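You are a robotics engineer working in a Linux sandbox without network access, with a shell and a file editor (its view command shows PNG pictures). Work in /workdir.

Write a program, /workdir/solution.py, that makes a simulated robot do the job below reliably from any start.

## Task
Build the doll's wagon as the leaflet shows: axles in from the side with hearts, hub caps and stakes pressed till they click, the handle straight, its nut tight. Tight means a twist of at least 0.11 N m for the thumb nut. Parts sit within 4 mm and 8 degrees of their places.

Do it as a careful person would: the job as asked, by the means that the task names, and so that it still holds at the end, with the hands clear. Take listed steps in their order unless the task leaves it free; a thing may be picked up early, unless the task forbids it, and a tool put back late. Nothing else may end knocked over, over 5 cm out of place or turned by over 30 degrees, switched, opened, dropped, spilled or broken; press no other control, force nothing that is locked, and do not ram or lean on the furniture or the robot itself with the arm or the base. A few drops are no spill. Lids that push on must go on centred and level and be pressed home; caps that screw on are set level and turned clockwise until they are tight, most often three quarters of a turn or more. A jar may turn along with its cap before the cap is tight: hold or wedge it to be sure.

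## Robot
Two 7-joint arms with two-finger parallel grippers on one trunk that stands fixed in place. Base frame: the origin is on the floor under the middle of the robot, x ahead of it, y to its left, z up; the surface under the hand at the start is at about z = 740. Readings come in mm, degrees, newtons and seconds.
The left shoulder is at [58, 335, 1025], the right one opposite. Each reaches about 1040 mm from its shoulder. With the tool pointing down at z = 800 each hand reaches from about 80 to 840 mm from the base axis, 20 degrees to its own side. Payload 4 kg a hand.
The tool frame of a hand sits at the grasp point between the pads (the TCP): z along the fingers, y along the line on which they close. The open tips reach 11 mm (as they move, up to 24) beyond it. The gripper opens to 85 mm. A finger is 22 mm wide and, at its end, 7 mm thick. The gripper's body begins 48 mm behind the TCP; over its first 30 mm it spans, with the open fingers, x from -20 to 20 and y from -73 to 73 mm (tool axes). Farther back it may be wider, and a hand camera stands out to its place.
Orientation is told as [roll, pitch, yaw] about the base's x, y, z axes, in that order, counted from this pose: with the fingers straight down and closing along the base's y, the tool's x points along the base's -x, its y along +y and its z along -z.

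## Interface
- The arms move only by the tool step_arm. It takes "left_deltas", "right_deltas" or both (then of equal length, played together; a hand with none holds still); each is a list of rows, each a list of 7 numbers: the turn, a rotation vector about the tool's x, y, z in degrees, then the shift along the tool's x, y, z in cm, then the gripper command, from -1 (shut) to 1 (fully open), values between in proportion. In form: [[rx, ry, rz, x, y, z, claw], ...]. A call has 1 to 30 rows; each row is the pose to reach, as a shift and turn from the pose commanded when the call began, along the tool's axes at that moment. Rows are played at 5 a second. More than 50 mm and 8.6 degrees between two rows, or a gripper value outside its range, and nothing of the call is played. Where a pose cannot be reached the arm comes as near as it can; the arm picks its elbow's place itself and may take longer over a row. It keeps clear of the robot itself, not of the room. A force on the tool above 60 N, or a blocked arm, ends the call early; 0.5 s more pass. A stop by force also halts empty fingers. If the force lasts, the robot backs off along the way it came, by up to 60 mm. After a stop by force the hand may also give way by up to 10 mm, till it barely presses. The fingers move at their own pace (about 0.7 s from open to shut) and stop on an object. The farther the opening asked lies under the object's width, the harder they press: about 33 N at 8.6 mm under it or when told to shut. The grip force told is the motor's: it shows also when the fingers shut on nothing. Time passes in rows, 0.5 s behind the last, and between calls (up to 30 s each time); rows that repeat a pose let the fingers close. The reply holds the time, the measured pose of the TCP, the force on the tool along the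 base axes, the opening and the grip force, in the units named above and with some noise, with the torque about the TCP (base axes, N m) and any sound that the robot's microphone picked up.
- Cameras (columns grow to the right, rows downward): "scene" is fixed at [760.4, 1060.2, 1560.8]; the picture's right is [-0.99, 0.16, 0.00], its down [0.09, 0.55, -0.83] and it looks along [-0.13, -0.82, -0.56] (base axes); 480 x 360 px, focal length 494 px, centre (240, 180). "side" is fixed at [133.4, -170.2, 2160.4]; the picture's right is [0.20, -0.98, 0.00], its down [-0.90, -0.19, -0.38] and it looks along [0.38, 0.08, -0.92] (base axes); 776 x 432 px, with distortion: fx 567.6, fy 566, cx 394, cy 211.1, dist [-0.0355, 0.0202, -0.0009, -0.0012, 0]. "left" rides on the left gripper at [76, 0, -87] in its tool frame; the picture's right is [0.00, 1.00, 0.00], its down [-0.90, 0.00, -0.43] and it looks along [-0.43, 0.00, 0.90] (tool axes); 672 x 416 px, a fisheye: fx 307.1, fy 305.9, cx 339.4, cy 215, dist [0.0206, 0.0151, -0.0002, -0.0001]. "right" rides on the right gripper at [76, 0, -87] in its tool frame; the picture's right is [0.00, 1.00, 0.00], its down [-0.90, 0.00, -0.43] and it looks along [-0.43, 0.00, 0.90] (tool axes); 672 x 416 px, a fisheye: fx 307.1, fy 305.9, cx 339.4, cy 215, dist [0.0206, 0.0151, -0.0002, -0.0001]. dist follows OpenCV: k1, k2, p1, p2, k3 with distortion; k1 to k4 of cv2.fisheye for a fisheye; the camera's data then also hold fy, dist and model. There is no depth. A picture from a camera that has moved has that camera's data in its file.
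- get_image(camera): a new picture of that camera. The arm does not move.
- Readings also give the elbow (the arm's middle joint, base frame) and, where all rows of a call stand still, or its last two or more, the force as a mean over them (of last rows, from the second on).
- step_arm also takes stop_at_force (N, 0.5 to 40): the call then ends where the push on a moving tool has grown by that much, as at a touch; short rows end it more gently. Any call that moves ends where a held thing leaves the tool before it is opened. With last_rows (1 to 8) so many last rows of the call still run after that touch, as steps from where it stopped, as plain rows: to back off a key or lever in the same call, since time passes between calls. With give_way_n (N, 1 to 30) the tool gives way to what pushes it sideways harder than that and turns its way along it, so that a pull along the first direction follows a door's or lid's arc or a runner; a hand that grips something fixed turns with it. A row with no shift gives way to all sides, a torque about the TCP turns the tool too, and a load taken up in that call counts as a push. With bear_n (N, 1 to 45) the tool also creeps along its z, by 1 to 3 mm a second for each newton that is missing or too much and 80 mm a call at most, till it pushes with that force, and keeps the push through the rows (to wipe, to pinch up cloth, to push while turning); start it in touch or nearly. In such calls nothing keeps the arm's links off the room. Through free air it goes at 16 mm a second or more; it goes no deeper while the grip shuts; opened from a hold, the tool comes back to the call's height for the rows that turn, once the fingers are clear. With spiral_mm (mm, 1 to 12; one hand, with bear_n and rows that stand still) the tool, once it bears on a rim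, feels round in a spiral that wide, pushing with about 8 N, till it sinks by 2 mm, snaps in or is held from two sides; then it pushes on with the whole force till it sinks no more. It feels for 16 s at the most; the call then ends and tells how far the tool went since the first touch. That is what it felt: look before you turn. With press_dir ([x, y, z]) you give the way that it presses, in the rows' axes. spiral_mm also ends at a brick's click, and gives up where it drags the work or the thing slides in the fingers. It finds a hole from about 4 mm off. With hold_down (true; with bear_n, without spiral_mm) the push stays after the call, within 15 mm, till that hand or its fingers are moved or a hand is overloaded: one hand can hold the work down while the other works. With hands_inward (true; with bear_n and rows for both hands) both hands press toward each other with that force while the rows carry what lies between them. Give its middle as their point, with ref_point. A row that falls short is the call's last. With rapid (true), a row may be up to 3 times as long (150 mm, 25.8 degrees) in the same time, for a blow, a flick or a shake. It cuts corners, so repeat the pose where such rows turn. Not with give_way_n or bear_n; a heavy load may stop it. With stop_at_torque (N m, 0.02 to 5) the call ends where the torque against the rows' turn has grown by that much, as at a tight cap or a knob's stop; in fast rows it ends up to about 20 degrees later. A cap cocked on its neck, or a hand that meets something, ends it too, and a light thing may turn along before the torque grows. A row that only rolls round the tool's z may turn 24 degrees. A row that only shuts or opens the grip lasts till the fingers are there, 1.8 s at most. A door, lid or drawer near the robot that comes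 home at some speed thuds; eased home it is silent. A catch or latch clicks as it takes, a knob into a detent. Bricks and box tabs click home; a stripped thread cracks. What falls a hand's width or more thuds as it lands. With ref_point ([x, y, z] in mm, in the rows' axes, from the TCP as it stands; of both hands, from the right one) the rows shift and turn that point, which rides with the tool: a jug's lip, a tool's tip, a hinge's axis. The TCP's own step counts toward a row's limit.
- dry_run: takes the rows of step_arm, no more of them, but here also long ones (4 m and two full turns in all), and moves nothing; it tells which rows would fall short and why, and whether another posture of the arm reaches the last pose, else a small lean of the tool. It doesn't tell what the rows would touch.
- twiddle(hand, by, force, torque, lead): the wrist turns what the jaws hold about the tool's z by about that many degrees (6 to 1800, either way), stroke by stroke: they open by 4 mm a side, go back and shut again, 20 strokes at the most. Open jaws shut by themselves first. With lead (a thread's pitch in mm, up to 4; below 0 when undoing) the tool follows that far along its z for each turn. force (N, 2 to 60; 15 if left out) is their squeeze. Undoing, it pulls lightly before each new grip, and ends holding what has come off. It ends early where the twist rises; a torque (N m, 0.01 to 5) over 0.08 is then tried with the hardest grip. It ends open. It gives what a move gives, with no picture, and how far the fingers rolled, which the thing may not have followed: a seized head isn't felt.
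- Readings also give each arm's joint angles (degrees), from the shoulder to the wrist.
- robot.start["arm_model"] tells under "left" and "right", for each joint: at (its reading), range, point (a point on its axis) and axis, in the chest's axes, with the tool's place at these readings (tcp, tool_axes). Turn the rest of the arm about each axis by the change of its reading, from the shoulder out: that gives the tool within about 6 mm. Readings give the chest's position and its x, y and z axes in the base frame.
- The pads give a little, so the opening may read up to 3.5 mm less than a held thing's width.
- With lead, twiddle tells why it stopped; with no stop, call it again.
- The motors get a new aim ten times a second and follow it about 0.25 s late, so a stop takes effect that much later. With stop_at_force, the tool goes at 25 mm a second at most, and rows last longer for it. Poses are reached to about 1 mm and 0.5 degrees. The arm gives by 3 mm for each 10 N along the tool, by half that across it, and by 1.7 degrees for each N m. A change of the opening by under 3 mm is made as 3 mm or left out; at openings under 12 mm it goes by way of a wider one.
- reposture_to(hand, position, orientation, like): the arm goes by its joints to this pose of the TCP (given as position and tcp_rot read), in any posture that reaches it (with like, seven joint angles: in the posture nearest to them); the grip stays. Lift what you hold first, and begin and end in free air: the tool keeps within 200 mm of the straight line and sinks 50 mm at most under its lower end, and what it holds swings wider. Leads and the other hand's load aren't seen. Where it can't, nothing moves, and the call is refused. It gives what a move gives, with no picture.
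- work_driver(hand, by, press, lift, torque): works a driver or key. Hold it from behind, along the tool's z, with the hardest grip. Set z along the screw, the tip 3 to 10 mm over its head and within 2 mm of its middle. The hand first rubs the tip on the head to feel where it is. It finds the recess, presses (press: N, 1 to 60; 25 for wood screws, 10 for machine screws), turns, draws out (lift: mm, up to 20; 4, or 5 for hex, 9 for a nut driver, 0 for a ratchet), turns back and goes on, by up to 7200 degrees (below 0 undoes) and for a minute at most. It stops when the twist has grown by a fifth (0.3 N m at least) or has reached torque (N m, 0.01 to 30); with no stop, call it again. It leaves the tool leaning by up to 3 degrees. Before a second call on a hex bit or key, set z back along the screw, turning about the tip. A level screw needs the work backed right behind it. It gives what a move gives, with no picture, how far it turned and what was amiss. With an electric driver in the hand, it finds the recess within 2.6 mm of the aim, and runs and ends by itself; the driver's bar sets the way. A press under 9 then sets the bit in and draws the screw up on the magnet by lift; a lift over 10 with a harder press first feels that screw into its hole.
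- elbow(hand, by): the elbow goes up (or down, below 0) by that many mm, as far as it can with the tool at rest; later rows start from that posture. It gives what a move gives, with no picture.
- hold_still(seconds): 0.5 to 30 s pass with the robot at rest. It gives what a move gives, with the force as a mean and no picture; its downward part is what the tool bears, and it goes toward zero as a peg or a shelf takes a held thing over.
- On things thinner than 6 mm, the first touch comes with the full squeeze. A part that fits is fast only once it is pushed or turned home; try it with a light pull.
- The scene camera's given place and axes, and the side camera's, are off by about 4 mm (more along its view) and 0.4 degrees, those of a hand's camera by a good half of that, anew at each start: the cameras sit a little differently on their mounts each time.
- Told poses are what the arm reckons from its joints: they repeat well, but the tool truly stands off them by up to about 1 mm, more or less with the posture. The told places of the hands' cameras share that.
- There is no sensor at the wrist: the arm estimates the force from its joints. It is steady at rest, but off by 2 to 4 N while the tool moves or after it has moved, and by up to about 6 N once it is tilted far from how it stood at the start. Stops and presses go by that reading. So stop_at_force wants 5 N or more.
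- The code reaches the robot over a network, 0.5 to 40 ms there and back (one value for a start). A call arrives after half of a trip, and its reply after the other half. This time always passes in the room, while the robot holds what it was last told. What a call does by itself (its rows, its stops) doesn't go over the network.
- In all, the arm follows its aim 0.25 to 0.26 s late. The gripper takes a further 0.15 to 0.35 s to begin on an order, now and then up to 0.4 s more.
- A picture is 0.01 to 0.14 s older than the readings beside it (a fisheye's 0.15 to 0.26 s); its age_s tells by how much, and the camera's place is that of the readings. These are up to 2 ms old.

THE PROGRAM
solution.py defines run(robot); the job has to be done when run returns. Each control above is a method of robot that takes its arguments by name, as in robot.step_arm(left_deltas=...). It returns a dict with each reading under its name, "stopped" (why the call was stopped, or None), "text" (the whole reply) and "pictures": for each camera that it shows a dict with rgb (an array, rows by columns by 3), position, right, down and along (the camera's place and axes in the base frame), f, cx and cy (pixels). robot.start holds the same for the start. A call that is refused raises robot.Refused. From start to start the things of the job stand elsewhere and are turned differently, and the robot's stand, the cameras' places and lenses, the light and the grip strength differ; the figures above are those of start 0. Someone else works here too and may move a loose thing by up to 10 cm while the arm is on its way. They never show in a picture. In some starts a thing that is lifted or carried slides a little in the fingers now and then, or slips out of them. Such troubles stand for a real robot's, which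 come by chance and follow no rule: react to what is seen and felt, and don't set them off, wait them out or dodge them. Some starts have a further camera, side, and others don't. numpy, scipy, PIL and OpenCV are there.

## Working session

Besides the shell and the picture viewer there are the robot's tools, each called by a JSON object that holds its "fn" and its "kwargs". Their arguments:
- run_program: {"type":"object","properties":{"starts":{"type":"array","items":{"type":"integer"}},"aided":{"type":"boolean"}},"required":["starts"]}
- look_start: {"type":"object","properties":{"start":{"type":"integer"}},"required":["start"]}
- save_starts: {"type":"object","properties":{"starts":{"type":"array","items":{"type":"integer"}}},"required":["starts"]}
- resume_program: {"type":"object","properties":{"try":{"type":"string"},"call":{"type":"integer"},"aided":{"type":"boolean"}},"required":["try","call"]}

Start 0 reads:
time: 0.0
left_position: [477.0, 260.3, 1023.4]
left_tcp_rot: [0.0, 0.0, 0.1]
left_ft_force: [0.0, 0.0, 0.0]
left_ft_torque: [0.0, 0.0, 0.0]
left_grip_width: 85.2
left_finger_force: 0.0
left_joint angles: [-18.9, 21.7, -40.1, 89.4, 14.3, 74.1, 156.8]
left_elbow: [201.0, 385.9, 1417.1]
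right_position: [520.7, -154.3, 1019.8]
right_tcp_rot: [0.2, 0.0, 0.1]
right_ft_force: [0.0, 0.0, 0.0]
right_ft_torque: [0.0, 0.0, 0.0]
right_grip_width: 85.2
right_finger_force: 0.1
right_joint angles: [-2.9, 31.8, -40.7, 76.0, 20.3, 79.3, 142.9]
right_elbow: [278.2, -347.9, 1384.0]
chest position: [-0.1, -0.2, 1024.7]
chest axes: [[1.0, 0.0004, 0.0], [-0.0004, 1.0, 0.0], [0.0, 0.0, 1.0]]
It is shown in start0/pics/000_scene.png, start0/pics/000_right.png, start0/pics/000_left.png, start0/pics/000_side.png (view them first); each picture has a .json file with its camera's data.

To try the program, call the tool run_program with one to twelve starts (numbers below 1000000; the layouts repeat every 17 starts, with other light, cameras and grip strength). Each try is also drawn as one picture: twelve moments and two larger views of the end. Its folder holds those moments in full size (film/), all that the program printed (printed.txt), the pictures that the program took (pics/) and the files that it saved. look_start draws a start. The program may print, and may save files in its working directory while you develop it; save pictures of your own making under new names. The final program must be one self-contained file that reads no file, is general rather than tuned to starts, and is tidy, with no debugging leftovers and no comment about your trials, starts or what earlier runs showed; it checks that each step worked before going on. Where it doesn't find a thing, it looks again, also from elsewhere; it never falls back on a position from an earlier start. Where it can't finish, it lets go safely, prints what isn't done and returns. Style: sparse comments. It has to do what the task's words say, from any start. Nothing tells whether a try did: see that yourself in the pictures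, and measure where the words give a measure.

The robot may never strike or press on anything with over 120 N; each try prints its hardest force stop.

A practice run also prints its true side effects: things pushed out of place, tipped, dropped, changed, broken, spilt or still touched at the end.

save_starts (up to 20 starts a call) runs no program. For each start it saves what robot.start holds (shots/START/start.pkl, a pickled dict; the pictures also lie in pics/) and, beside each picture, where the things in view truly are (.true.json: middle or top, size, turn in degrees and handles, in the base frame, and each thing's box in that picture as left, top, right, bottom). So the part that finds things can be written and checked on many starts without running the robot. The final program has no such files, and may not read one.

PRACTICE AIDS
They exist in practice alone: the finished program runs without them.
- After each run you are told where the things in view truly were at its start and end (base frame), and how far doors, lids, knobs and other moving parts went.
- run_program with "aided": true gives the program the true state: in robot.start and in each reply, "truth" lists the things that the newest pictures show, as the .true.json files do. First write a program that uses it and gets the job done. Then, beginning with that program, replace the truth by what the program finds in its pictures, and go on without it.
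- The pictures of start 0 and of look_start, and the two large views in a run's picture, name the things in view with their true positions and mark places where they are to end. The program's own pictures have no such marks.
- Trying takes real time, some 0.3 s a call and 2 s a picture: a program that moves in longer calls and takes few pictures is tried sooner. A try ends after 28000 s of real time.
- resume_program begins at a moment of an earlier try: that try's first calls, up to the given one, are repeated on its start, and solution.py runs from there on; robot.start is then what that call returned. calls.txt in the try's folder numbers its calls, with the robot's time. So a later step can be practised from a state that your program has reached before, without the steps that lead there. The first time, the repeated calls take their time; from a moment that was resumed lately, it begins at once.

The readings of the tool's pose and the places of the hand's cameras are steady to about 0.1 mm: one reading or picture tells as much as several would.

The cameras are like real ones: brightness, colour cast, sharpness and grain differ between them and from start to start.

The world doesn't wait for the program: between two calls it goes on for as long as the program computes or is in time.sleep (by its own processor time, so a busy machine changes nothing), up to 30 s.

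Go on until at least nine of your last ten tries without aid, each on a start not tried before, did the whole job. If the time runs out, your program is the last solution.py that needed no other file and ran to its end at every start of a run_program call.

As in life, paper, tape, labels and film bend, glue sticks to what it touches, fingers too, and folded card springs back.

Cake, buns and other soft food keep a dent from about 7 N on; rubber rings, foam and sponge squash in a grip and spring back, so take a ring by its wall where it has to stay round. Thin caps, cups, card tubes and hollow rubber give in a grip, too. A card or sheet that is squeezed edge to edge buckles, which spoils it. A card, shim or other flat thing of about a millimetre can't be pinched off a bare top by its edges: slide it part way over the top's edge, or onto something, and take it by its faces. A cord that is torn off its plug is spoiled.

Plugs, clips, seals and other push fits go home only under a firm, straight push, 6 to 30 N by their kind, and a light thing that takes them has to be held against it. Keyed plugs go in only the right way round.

```bash
cd /workdir; ls -laR . | head -50; cat start0/pics/*.json
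```

```text
.:
total 16
drwxr-xr-x  4 agent agent 4096 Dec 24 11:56 .
drwxr-xr-x 22 root  root  4096 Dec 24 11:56 ..
drwxr-xr-x  2 agent agent 4096 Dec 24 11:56 pics
drwxr-xr-x  3 agent agent 4096 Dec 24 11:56 start0

./pics:
total 8
drwxr-xr-x 2 agent agent 4096 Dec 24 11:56 .
drwxr-xr-x 4 agent agent 4096 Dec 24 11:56 ..

./start0:
total 12
drwxr-xr-x 3 agent agent 4096 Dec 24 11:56 .
drwxr-xr-x 4 agent agent 4096 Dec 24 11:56 ..
drwxr-xr-x 2 agent agent 4096 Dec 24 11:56 pics

./start0/pics:
total 1456
drwxr-xr-x 2 agent agent   4096 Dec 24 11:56 .
drwxr-xr-x 3 agent agent   4096 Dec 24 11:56 ..
-rw-r--r-- 1 agent agent    270 Jan  1  1970 000_left.json
-rw-r--r-- 1 agent agent 383316 Jan  1  1970 000_left.png
-rw-r--r-- 1 agent agent    271 Jan  1  1970 000_right.json
-rw-r--r-- 1 agent agent 340704 Jan  1  1970 000_right.png
-rw-r--r-- 1 agent agent    195 Jan  1  1970 000_scene.json
-rw-r--r-- 1 agent agent 232933 Jan  1  1970 000_scene.png
-rw-r--r-- 1 agent agent    275 Jan  1  1970 000_side.json
-rw-r--r-- 1 agent agent 503500 Jan  1  1970 000_side.png
{"position": [400.7, 261.4, 1111.0], "right": [-0.0016, 1.0, 0.0022], "down": [0.9031, 0.0005, 0.4295], "along": [0.4295, 0.0026, -0.9031], "f": 307.1, "cx": 339.4, "cy": 215.0, "fy": 305.9, "dist": [0.0206, 0.0151, -0.0002, -0.0001], "model": "fisheye", "age_s": 0.219}{"position": [445.4, -154.8, 1108.0], "right": [-0.0032, 1.0, 0.0057], "down": [0.9029, 0.0004, 0.4298], "along": [0.4298, 0.0065, -0.9029], "f": 307.1, "cx": 339.4, "cy": 215.0, "fy": 305.9, "dist": [0.0206, 0.0151, -0.0002, -0.0001], "model": "fisheye", "age_s": 0.198}{"position": [760.4, 1060.2, 1560.8], "right": [-0.9869, 0.1616, 0.0], "down": [0.0904, 0.552, -0.8289], "along": [-0.1339, -0.818, -0.5594], "f": 494.5, "cx": 240.0, "cy": 180.0, "age_s":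 0.117}{"position": [133.4, -170.2, 2160.4], "right": [0.203, -0.9792, 0.0], "down": [-0.9039, -0.1874, -0.3844], "along": [0.3764, 0.078, -0.9232], "f": 567.6, "cx": 394.0, "cy": 211.1, "fy": 566.0, "dist": [-0.0355, 0.0202, -0.0009, -0.0012, 0], "model": "radial", "age_s": 0.083}
```

View /workdir/start0/pics/000_scene.png

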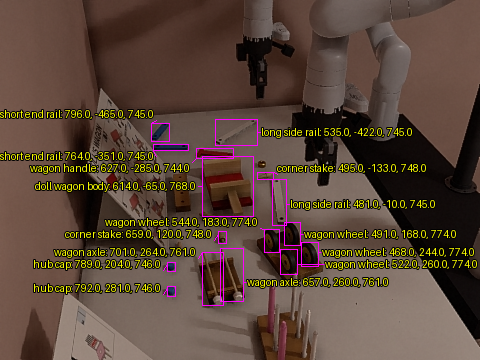

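View /workdir/start0/pics/000_side.png

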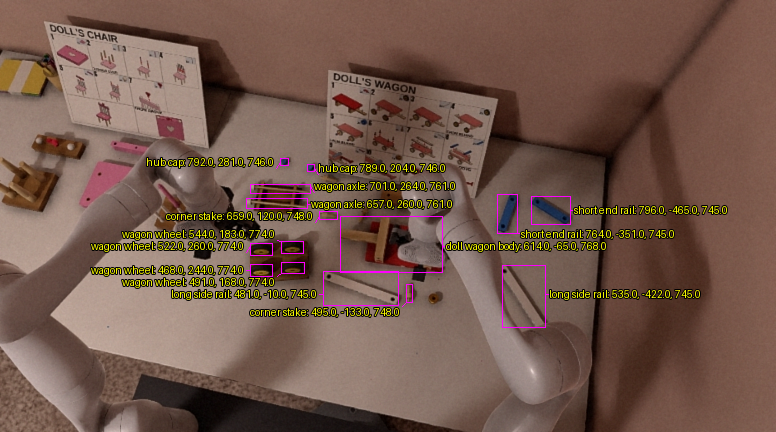

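View /workdir/start0/pics/000_left.png

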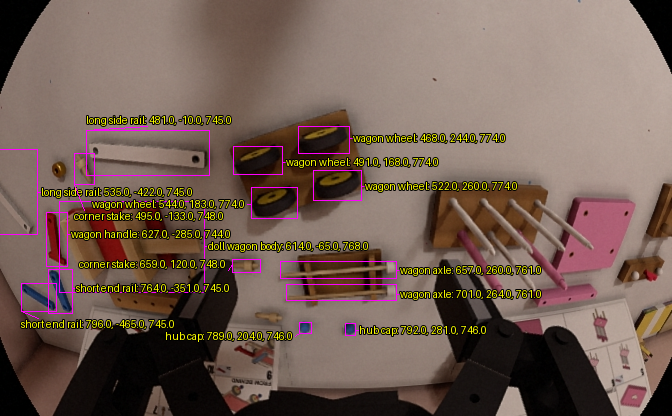

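View /workdir/start0/pics/000_right.png

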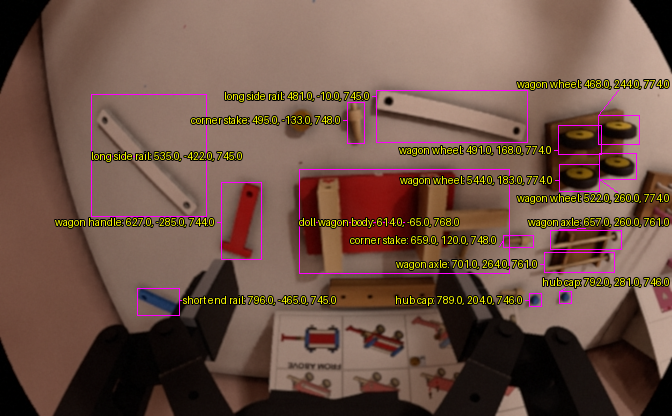

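{"fn": "save_starts", "kwargs": {"starts": [0,1,2,3,4,5,6,7,8,9,10,11,12,13,14,15,16]}}

```text
shots/0: start.pkl, pics/000_scene.true.json, pics/000_right.true.json, pics/000_left.true.json, pics/000_side.true.json
shots/1: start.pkl, pics/000_scene.true.json, pics/000_right.true.json, pics/000_left.true.json, pics/000_side.true.json
shots/2: start.pkl, pics/000_scene.true.json, pics/000_right.true.json, pics/000_left.true.json, pics/000_side.true.json
shots/3: start.pkl, pics/000_scene.true.json, pics/000_right.true.json, pics/000_left.true.json, pics/000_side.true.json
shots/4: start.pkl, pics/000_scene.true.json, pics/000_right.true.json, pics/000_left.true.json, pics/000_side.true.json
shots/5: start.pkl, pics/000_scene.true.json, pics/000_right.true.json, pics/000_left.true.json, pics/000_side.true.json
shots/6: start.pkl, pics/000_scene.true.json, pics/000_right.true.json, pics/000_left.true.json, pics/000_side.true.json
shots/7: start.pkl, pics/000_scene.true.json, pics/000_right.true.json, pics/000_left.true.json, pics/000_side.true.json
shots/8: start.pkl, pics/000_scene.true.json, pics/000_right.true.json, pics/000_left.true.json, pics/000_side.true.json
shots/9: start.pkl, pics/000_scene.true.json, pics/000_right.true.json, pics/000_left.true.json, pics/000_side.true.json
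shots/10: start.pkl, pics/000_scene.true.json, pics/000_right.true.json, pics/000_left.true.json, pics/000_side.true.json
shots/11: start.pkl, pics/000_scene.true.json, pics/000_right.true.json, pics/000_left.true.json, pics/000_side.true.json
shots/12: start.pkl, pics/000_scene.true.json, pics/000_right.true.json, pics/000_left.true.json, pics/000_side.true.json
shots/13: start.pkl, pics/000_scene.true.json, pics/000_right.true.json, pics/000_left.true.json, pics/000_side.true.json
shots/14: start.pkl, pics/000_scene.true.json, pics/000_right.true.json, pics/000_left.true.json, pics/000_side.true.json
shots/15: start.pkl, pics/000_scene.true.json, pics/000_right.true.json, pics/000_left.true.json, pics/000_side.true.json
shots/16: start.pkl, pics/000_scene.true.json, pics/000_right.true.json, pics/000_left.true.json, pics/000_side.true.json
```

```bash
cd /workdir; nproc; free -g; python3 -c "import cv2, numpy, scipy, PIL; print(cv2.__version__, numpy.__version__, scipy.__version__, PIL.__version__)"; python3 --version; pip list 2>/dev/null
```

```text
2
               total        used        free      shared  buff/cache   available
Mem:               3           0           3           0           0           3
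Swap:              0           0           0
4.12.0 2.3.5 1.16.1 12.3.0
Python 3.13.15
```

```bash
cd /workdir; ls -la shots/0 shots/0/pics; cat shots/0/pics/000_right.true.json; echo; cat shots/0/pics/000_side.true.json; python3 -c "
import pickle
d=pickle.load(open('shots/0/start.pkl','rb'))
for k,v in d.items():
    if k=='pictures':
        for c,p in v.items(): print(c,{a:(b if a!='rgb' else b.shape) for a,b in p.items()})
    else: print(k,':',v)
"
```

```text
shots/0:
total 3144
drwxr-xr-x  3 agent agent    4096 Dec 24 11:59 .
drwxr-xr-x 19 agent agent    4096 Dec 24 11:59 ..
drwxr-xr-x  2 agent agent    4096 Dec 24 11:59 pics
-rw-r--r--  1 agent agent 3206725 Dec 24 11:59 start.pkl

shots/0/pics:
total 1440
drwxr-xr-x 2 agent agent   4096 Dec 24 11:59 .
drwxr-xr-x 3 agent agent   4096 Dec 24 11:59 ..
-rw-r--r-- 1 agent agent    270 Jan  1  1970 000_left.json
-rw-r--r-- 1 agent agent 374958 Jan  1  1970 000_left.png
-rw-r--r-- 1 agent agent   2765 Jan  1  1970 000_left.true.json
-rw-r--r-- 1 agent agent    271 Jan  1  1970 000_right.json
-rw-r--r-- 1 agent agent 325143 Jan  1  1970 000_right.png
-rw-r--r-- 1 agent agent   2744 Jan  1  1970 000_right.true.json
-rw-r--r-- 1 agent agent    195 Jan  1  1970 000_scene.json
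-rw-r--r-- 1 agent agent 220082 Jan  1  1970 000_scene.png
-rw-r--r-- 1 agent agent   2776 Jan  1  1970 000_scene.true.json
-rw-r--r-- 1 agent agent    275 Jan  1  1970 000_side.json
-rw-r--r-- 1 agent agent 505269 Jan  1  1970 000_side.png
-rw-r--r-- 1 agent agent   2747 Jan  1  1970 000_side.true.json
{"time_s": 0.0, "things": [{"name": "doll wagon body", "centre": [614.0, -65.0, 768.0], "size": [272.0, 110.0, 56.0], "yaw": 93.0, "tilt": 180, "foot_top_z": [740.0, 796.0], "box": [299, 169, 509, 273]}, {"name": "wagon axle", "centre": [657.0, 260.0, 761.0], "size": [18.0, 18.0, 163.0], "yaw": -174.0, "tilt": 90, "foot_top_z": [750.0, 772.0], "box": [550, 230, 621, 249]}, {"name": "wagon wheel", "centre": [468.0, 244.0, 774.0], "size": [56.0, 56.0, 14.0], "yaw": -74.0, "tilt": 90, "foot_top_z": [744.0, 803.0], "box": [598, 115, 639, 144]}, {"name": "wagon wheel", "centre": [491.0, 168.0, 774.0], "size": [56.0, 56.0, 14.0], "yaw": -74.0, "tilt": 90, "foot_top_z": [744.0, 803.0], "box": [558, 125, 601, 154]}, {"name": "wagon axle", "centre": [701.0, 264.0, 761.0], "size": [18.0, 18.0, 163.0], "yaw": -174.0, "tilt": 90, "foot_top_z": [750.0, 772.0], "box": [544, 252, 614, 272]}, {"name": "wagon wheel", "centre": [522.0, 260.0, 774.0], "size": [56.0, 56.0, 14.0], "yaw": -74.0, "tilt": 90, "foot_top_z": [744.0, 803.0], "box": [599, 153, 636, 179]}, {"name": "wagon wheel", "centre": [544.0, 183.0, 774.0], "size": [56.0, 56.0, 14.0], "yaw": -74.0, "tilt": 90, "foot_top_z": [744.0, 803.0], "box": [559, 164, 599, 191]}, {"name": "long side rail", "centre": [481.0, -10.0, 745.0], "size": [200.0, 22.0, 10.0], "yaw": 82.0, "tilt": 0, "foot_top_z": [740.0, 750.0], "box": [376, 90, 527, 142]}, {"name": "short end rail", "centre": [764.0, -351.0, 745.0], "size": [110.0, 22.0, 10.0], "yaw":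 170.0, "tilt": 0, "foot_top_z": [740.0, 750.0]}, {"name": "long side rail", "centre": [535.0, -422.0, 745.0], "size": [200.0, 22.0, 10.0], "yaw": 41.0, "tilt": 0, "foot_top_z": [740.0, 750.0], "box": [91, 94, 206, 216]}, {"name": "short end rail", "centre": [796.0, -465.0, 745.0], "size": [110.0, 22.0, 10.0], "yaw": 66.0, "tilt": 0, "foot_top_z": [740.0, 750.0], "box": [137, 288, 179, 315]}, {"name": "wagon handle", "centre": [627.0, -285.0, 744.0], "size": [112.0, 48.0, 9.0], "yaw": -21.0, "tilt": 0, "foot_top_z": [740.0, 749.0], "box": [221, 182, 261, 259]}, {"name": "hub cap", "centre": [792.0, 281.0, 746.0], "size": [18.0, 18.0, 13.0], "yaw": -40.0, "tilt": 0, "foot_top_z": [740.0, 753.0], "box": [559, 291, 571, 303]}, {"name": "hub cap", "centre": [789.0, 204.0, 746.0], "size": [18.0, 18.0, 13.0], "yaw": 96.0, "tilt": 0, "foot_top_z": [740.0, 753.0], "box": [529, 293, 541, 306]}, {"name": "corner stake", "centre": [659.0, 120.0, 748.0], "size": [17.0, 17.0, 48.0], "yaw": -23.0, "tilt": 98, "foot_top_z": [734.0, 761.0], "box": [503, 235, 533, 247]}, {"name": "corner stake", "centre": [495.0, -133.0, 748.0], "size": [17.0, 17.0, 48.0], "yaw": -82.0, "tilt": 98, "foot_top_z": [734.0, 761.0], "box": [347, 102, 364, 143]}]}
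{"time_s": 0.0, "things": [{"name": "doll wagon body", "centre": [614.0, -65.0, 768.0], "size": [272.0, 110.0, 56.0], "yaw": 93.0, "tilt": 180, "foot_top_z": [740.0, 796.0], "box": [340, 216, 442, 272]}, {"name": "wagon axle", "centre": [657.0, 260.0, 761.0], "size": [18.0, 18.0, 163.0], "yaw": -174.0, "tilt": 90, "foot_top_z": [750.0, 772.0], "box": [246, 198, 307, 208]}, {"name": "wagon wheel", "centre": [468.0, 244.0, 774.0], "size": [56.0, 56.0, 14.0], "yaw": -74.0, "tilt": 90, "foot_top_z": [744.0, 803.0], "box": [250, 264, 272, 276]}, {"name": "wagon wheel", "centre": [491.0, 168.0, 774.0], "size": [56.0, 56.0, 14.0], "yaw": -74.0, "tilt": 90, "foot_top_z": [744.0, 803.0], "box": [281, 262, 304, 273]}, {"name": "wagon axle", "centre": [701.0, 264.0, 761.0], "size": [18.0, 18.0, 163.0], "yaw": -174.0, "tilt": 90, "foot_top_z": [750.0, 772.0], "box": [250, 184, 310, 193]}, {"name": "wagon wheel", "centre": [522.0, 260.0, 774.0], "size": [56.0, 56.0, 14.0], "yaw": -74.0, "tilt": 90, "foot_top_z": [744.0, 803.0], "box": [250, 243, 272, 255]}, {"name": "wagon wheel", "centre": [544.0, 183.0, 774.0], "size": [56.0, 56.0, 14.0], "yaw": -74.0, "tilt": 90, "foot_top_z": [744.0, 803.0], "box": [281, 241, 303, 253]}, {"name": "long side rail", "centre": [481.0, -10.0, 745.0], "size": [200.0, 22.0, 10.0], "yaw": 82.0, "tilt": 0, "foot_top_z": [740.0, 750.0], "box": [323, 271, 398, 305]}, {"name": "short end rail", "centre": [764.0, -351.0, 745.0], "size": [110.0, 22.0, 10.0], "yaw": 170.0, "tilt": 0, "foot_top_z": [740.0, 750.0], "box": [497, 194, 517, 233]}, {"name": "long side rail", "centre": [535.0, -422.0, 745.0], "size": [200.0, 22.0, 10.0], "yaw": 41.0, "tilt": 0, "foot_top_z": [740.0, 750.0], "box": [502, 265, 545, 327]}, {"name": "short end rail", "centre": [796.0, -465.0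, 745.0], "size": [110.0, 22.0, 10.0], "yaw": 66.0, "tilt": 0, "foot_top_z": [740.0, 750.0], "box": [531, 196, 570, 224]}, {"name": "wagon handle", "centre": [627.0, -285.0, 744.0], "size": [112.0, 48.0, 9.0], "yaw": -21.0, "tilt": 0, "foot_top_z": [740.0, 749.0]}, {"name": "hub cap", "centre": [792.0, 281.0, 746.0], "size": [18.0, 18.0, 13.0], "yaw": -40.0, "tilt": 0, "foot_top_z": [740.0, 753.0], "box": [280, 158, 288, 165]}, {"name": "hub cap", "centre": [789.0, 204.0, 746.0], "size": [18.0, 18.0, 13.0], "yaw": 96.0, "tilt": 0, "foot_top_z": [740.0, 753.0], "box": [307, 164, 314, 171]}, {"name": "corner stake", "centre": [659.0, 120.0, 748.0], "size": [17.0, 17.0, 48.0], "yaw": -23.0, "tilt": 98, "foot_top_z": [734.0, 761.0], "box": [319, 211, 337, 219]}, {"name": "corner stake", "centre": [495.0, -133.0, 748.0], "size": [17.0, 17.0, 48.0], "yaw": -82.0, "tilt": 98, "foot_top_z": [734.0, 761.0], "box": [406, 284, 412, 302]}]}stopped : None
text : time: 0.0
left_position: [477.0, 260.3, 1023.4]
left_tcp_rot: [0.0, 0.0, 0.1]
left_ft_force: [0.0, 0.0, 0.0]
left_ft_torque: [0.0, 0.0, 0.0]
left_grip_width: 85.2
left_finger_force: 0.0
left_joint angles: [-18.9, 21.7, -40.1, 89.4, 14.3, 74.1, 156.8]
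left_elbow: [201.0, 385.9, 1417.1]
right_position: [520.7, -154.3, 1019.8]
right_tcp_rot: [0.2, 0.0, 0.1]
right_ft_force: [0.0, 0.0, 0.0]
right_ft_torque: [0.0, 0.0, 0.0]
right_grip_width: 85.2
right_finger_force: 0.1
right_joint angles: [-2.9, 31.8, -40.7, 76.0, 20.3, 79.3, 142.9]
right_elbow: [278.2, -347.9, 1384.0]
chest position: [-0.1, -0.2, 1024.7]
chest axes: [[1.0, 0.0004, 0.0], [-0.0004, 1.0, 0.0], [0.0, 0.0, 1.0]]
time : 0.0
left_position : [477.0, 260.3, 1023.4]
left_tcp_rot : [0.0, 0.0, 0.1]
left_ft_force : [0.0, 0.0, 0.0]
left_ft_torque : [0.0, 0.0, 0.0]
left_grip_width : 85.2
left_finger_force : 0.0
left_joint angles : [-18.9, 21.7, -40.1, 89.4, 14.3, 74.1, 156.8]
left_elbow : [201.0, 385.9, 1417.1]
right_position : [520.7, -154.3, 1019.8]
right_tcp_rot : [0.2, 0.0, 0.1]
right_ft_force : [0.0, 0.0, 0.0]
right_ft_torque : [0.0, 0.0, 0.0]
right_grip_width : 85.2
right_finger_force : 0.1
right_joint angles : [-2.9, 31.8, -40.7, 76.0, 20.3, 79.3, 142.9]
right_elbow : [278.2, -347.9, 1384.0]
chest position : [-0.1, -0.2, 1024.7]
chest axes : [[1.0, 0.0004, 0.0], [-0.0004, 1.0, 0.0], [0.0, 0.0, 1.0]]
scene {'position': array([ 760.4, 1060.2, 1560.8]), 'right': array([-0.9869,  0.1616,  0.    ]), 'down': array([ 0.0904,  0.552 , -0.8289]), 'along': array([-0.1339, -0.818 , -0.5594]), 'f': 494.5, 'cx': 240.0, 'cy': 180.0, 'age_s': 0.117, 'rgb': (360, 480, 3)}
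right {'position': array([ 445.4, -154.8, 1108. ]), 'right': array([-0.0032,  1.    ,  0.0057]), 'down': array([9.029e-01, 4.000e-04, 4.298e-01]), 'along': array([ 0.4298,  0.0065, -0.9029]), 'f': 307.1, 'cx': 339.4, 'cy': 215.0, 'fy': 305.9, 'dist': array([ 0.0206,  0.0151, -0.0002, -0.0001]), 'model': 'fisheye', 'age_s': 0.198, 'rgb': (416, 672, 3)}
left {'position': array([ 400.7,  261.4, 1111. ]), 'right': array([-0.0016,  1.    ,  0.0022]), 'down': array([9.031e-01, 5.000e-04, 4.295e-01]), 'along': array([ 0.4295,  0.0026, -0.9031]), 'f': 307.1, 'cx': 339.4, 'cy': 215.0, 'fy': 305.9, 'dist': array([ 0.0206,  0.0151, -0.0002, -0.0001]), 'model': 'fisheye', 'age_s': 0.219, 'rgb': (416, 672, 3)}
side {'position': array([ 133.4, -170.2, 2160.4]), 'right': array([ 0.203 , -0.9792,  0.    ]), 'down': array([-0.9039, -0.1874, -0.3844]), 'along': array([ 0.3764,  0.078 , -0.9232]), 'f': 567.6, 'cx': 394.0, 'cy': 211.1, 'fy': 566.0, 'dist': array([-0.0355,  0.0202, -0.0009, -0.0012,  0.    ]), 'model': 'radial', 'age_s': 0.083, 'rgb': (432, 776, 3)}
arm_model : {'left': {'at': [-18.89, 21.71, -40.14, 89.43, 14.34, 74.12, 156.77], 'range': [[-175.0, 175.0], [-126.0, 126.0], [-175.0, 175.0], [2.0, 145.0], [-175.0, 175.0], [-117.0, 117.0], [-175.0, 175.0]], 'point': [[60.0, 330.0, -128.4], [58.3, 335.1, 0.0], [129.8, 366.3, 195.5], [201.4, 385.6, 392.4], [383.6, 300.8, 337.0], [477.2, 260.5, 308.0], [477.2, 260.3, 140.5]], 'axis': [[0.0, 0.0, -1.0], [-0.3237, 0.9462, 0.0], [0.3499, 0.1197, 0.9291], [0.3193, 0.9172, -0.2384], [0.8841, -0.3788, -0.2735], [0.3938, 0.9192, -0.0002], [0.0, -0.0002, -1.0]], 'slides': [False, False, False, False, False, False, False], 'tcp': [477.2, 260.3, -1.5], 'tool_axes': [[-1.0, -0.0006, 0.0], [-0.0006, 1.0, -0.0002], [0.0, -0.0002, -1.0]]}, 'right':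 {'at': [-2.87, 31.83, -40.72, 75.99, 20.35, 79.34, 142.95], 'range': [[-175.0, 175.0], [-126.0, 126.0], [-175.0, 175.0], [2.0, 145.0], [-175.0, 175.0], [-117.0, 117.0], [-175.0, 175.0]], 'point': [[60.0, -330.0, -128.4], [59.7, -335.4, 0.0], [170.2, -347.3, 178.7], [277.8, -347.9, 359.7], [437.7, -219.0, 323.9], [520.6, -155.9, 304.6], [520.6, -155.1, 137.1]], 'axis': [[0.0, 0.0, 1.0], [0.0502, 0.9987, 0.0], [-0.5268, 0.0265, -0.8496], [-0.5155, 0.7848, 0.3441], [-0.7832, -0.5944, 0.1823], [-0.6042, 0.7968, 0.0024], [-0.0007, -0.0035, 1.0]], 'slides': [False, False, False, False, False, False, False], 'tcp': [520.7, -154.6, -4.9], 'tool_axes': [[-1.0, -0.0021, -0.0007], [-0.0021, 1.0, 0.0035], [0.0007, 0.0035, -1.0]]}}
```

```bash
cd /workdir; mkdir -p v; python3 -c "
import cv2
for c in ['right','left','side','scene']:
    im=cv2.imread(f'shots/0/pics/000_{c}.png'); cv2.imwrite(f'v/s0_{c}.png',cv2.resize(im,None,fx=2.2,fy=2.2,interpolation=cv2.INTER_CUBIC))
"
```

```text
(no output)
```

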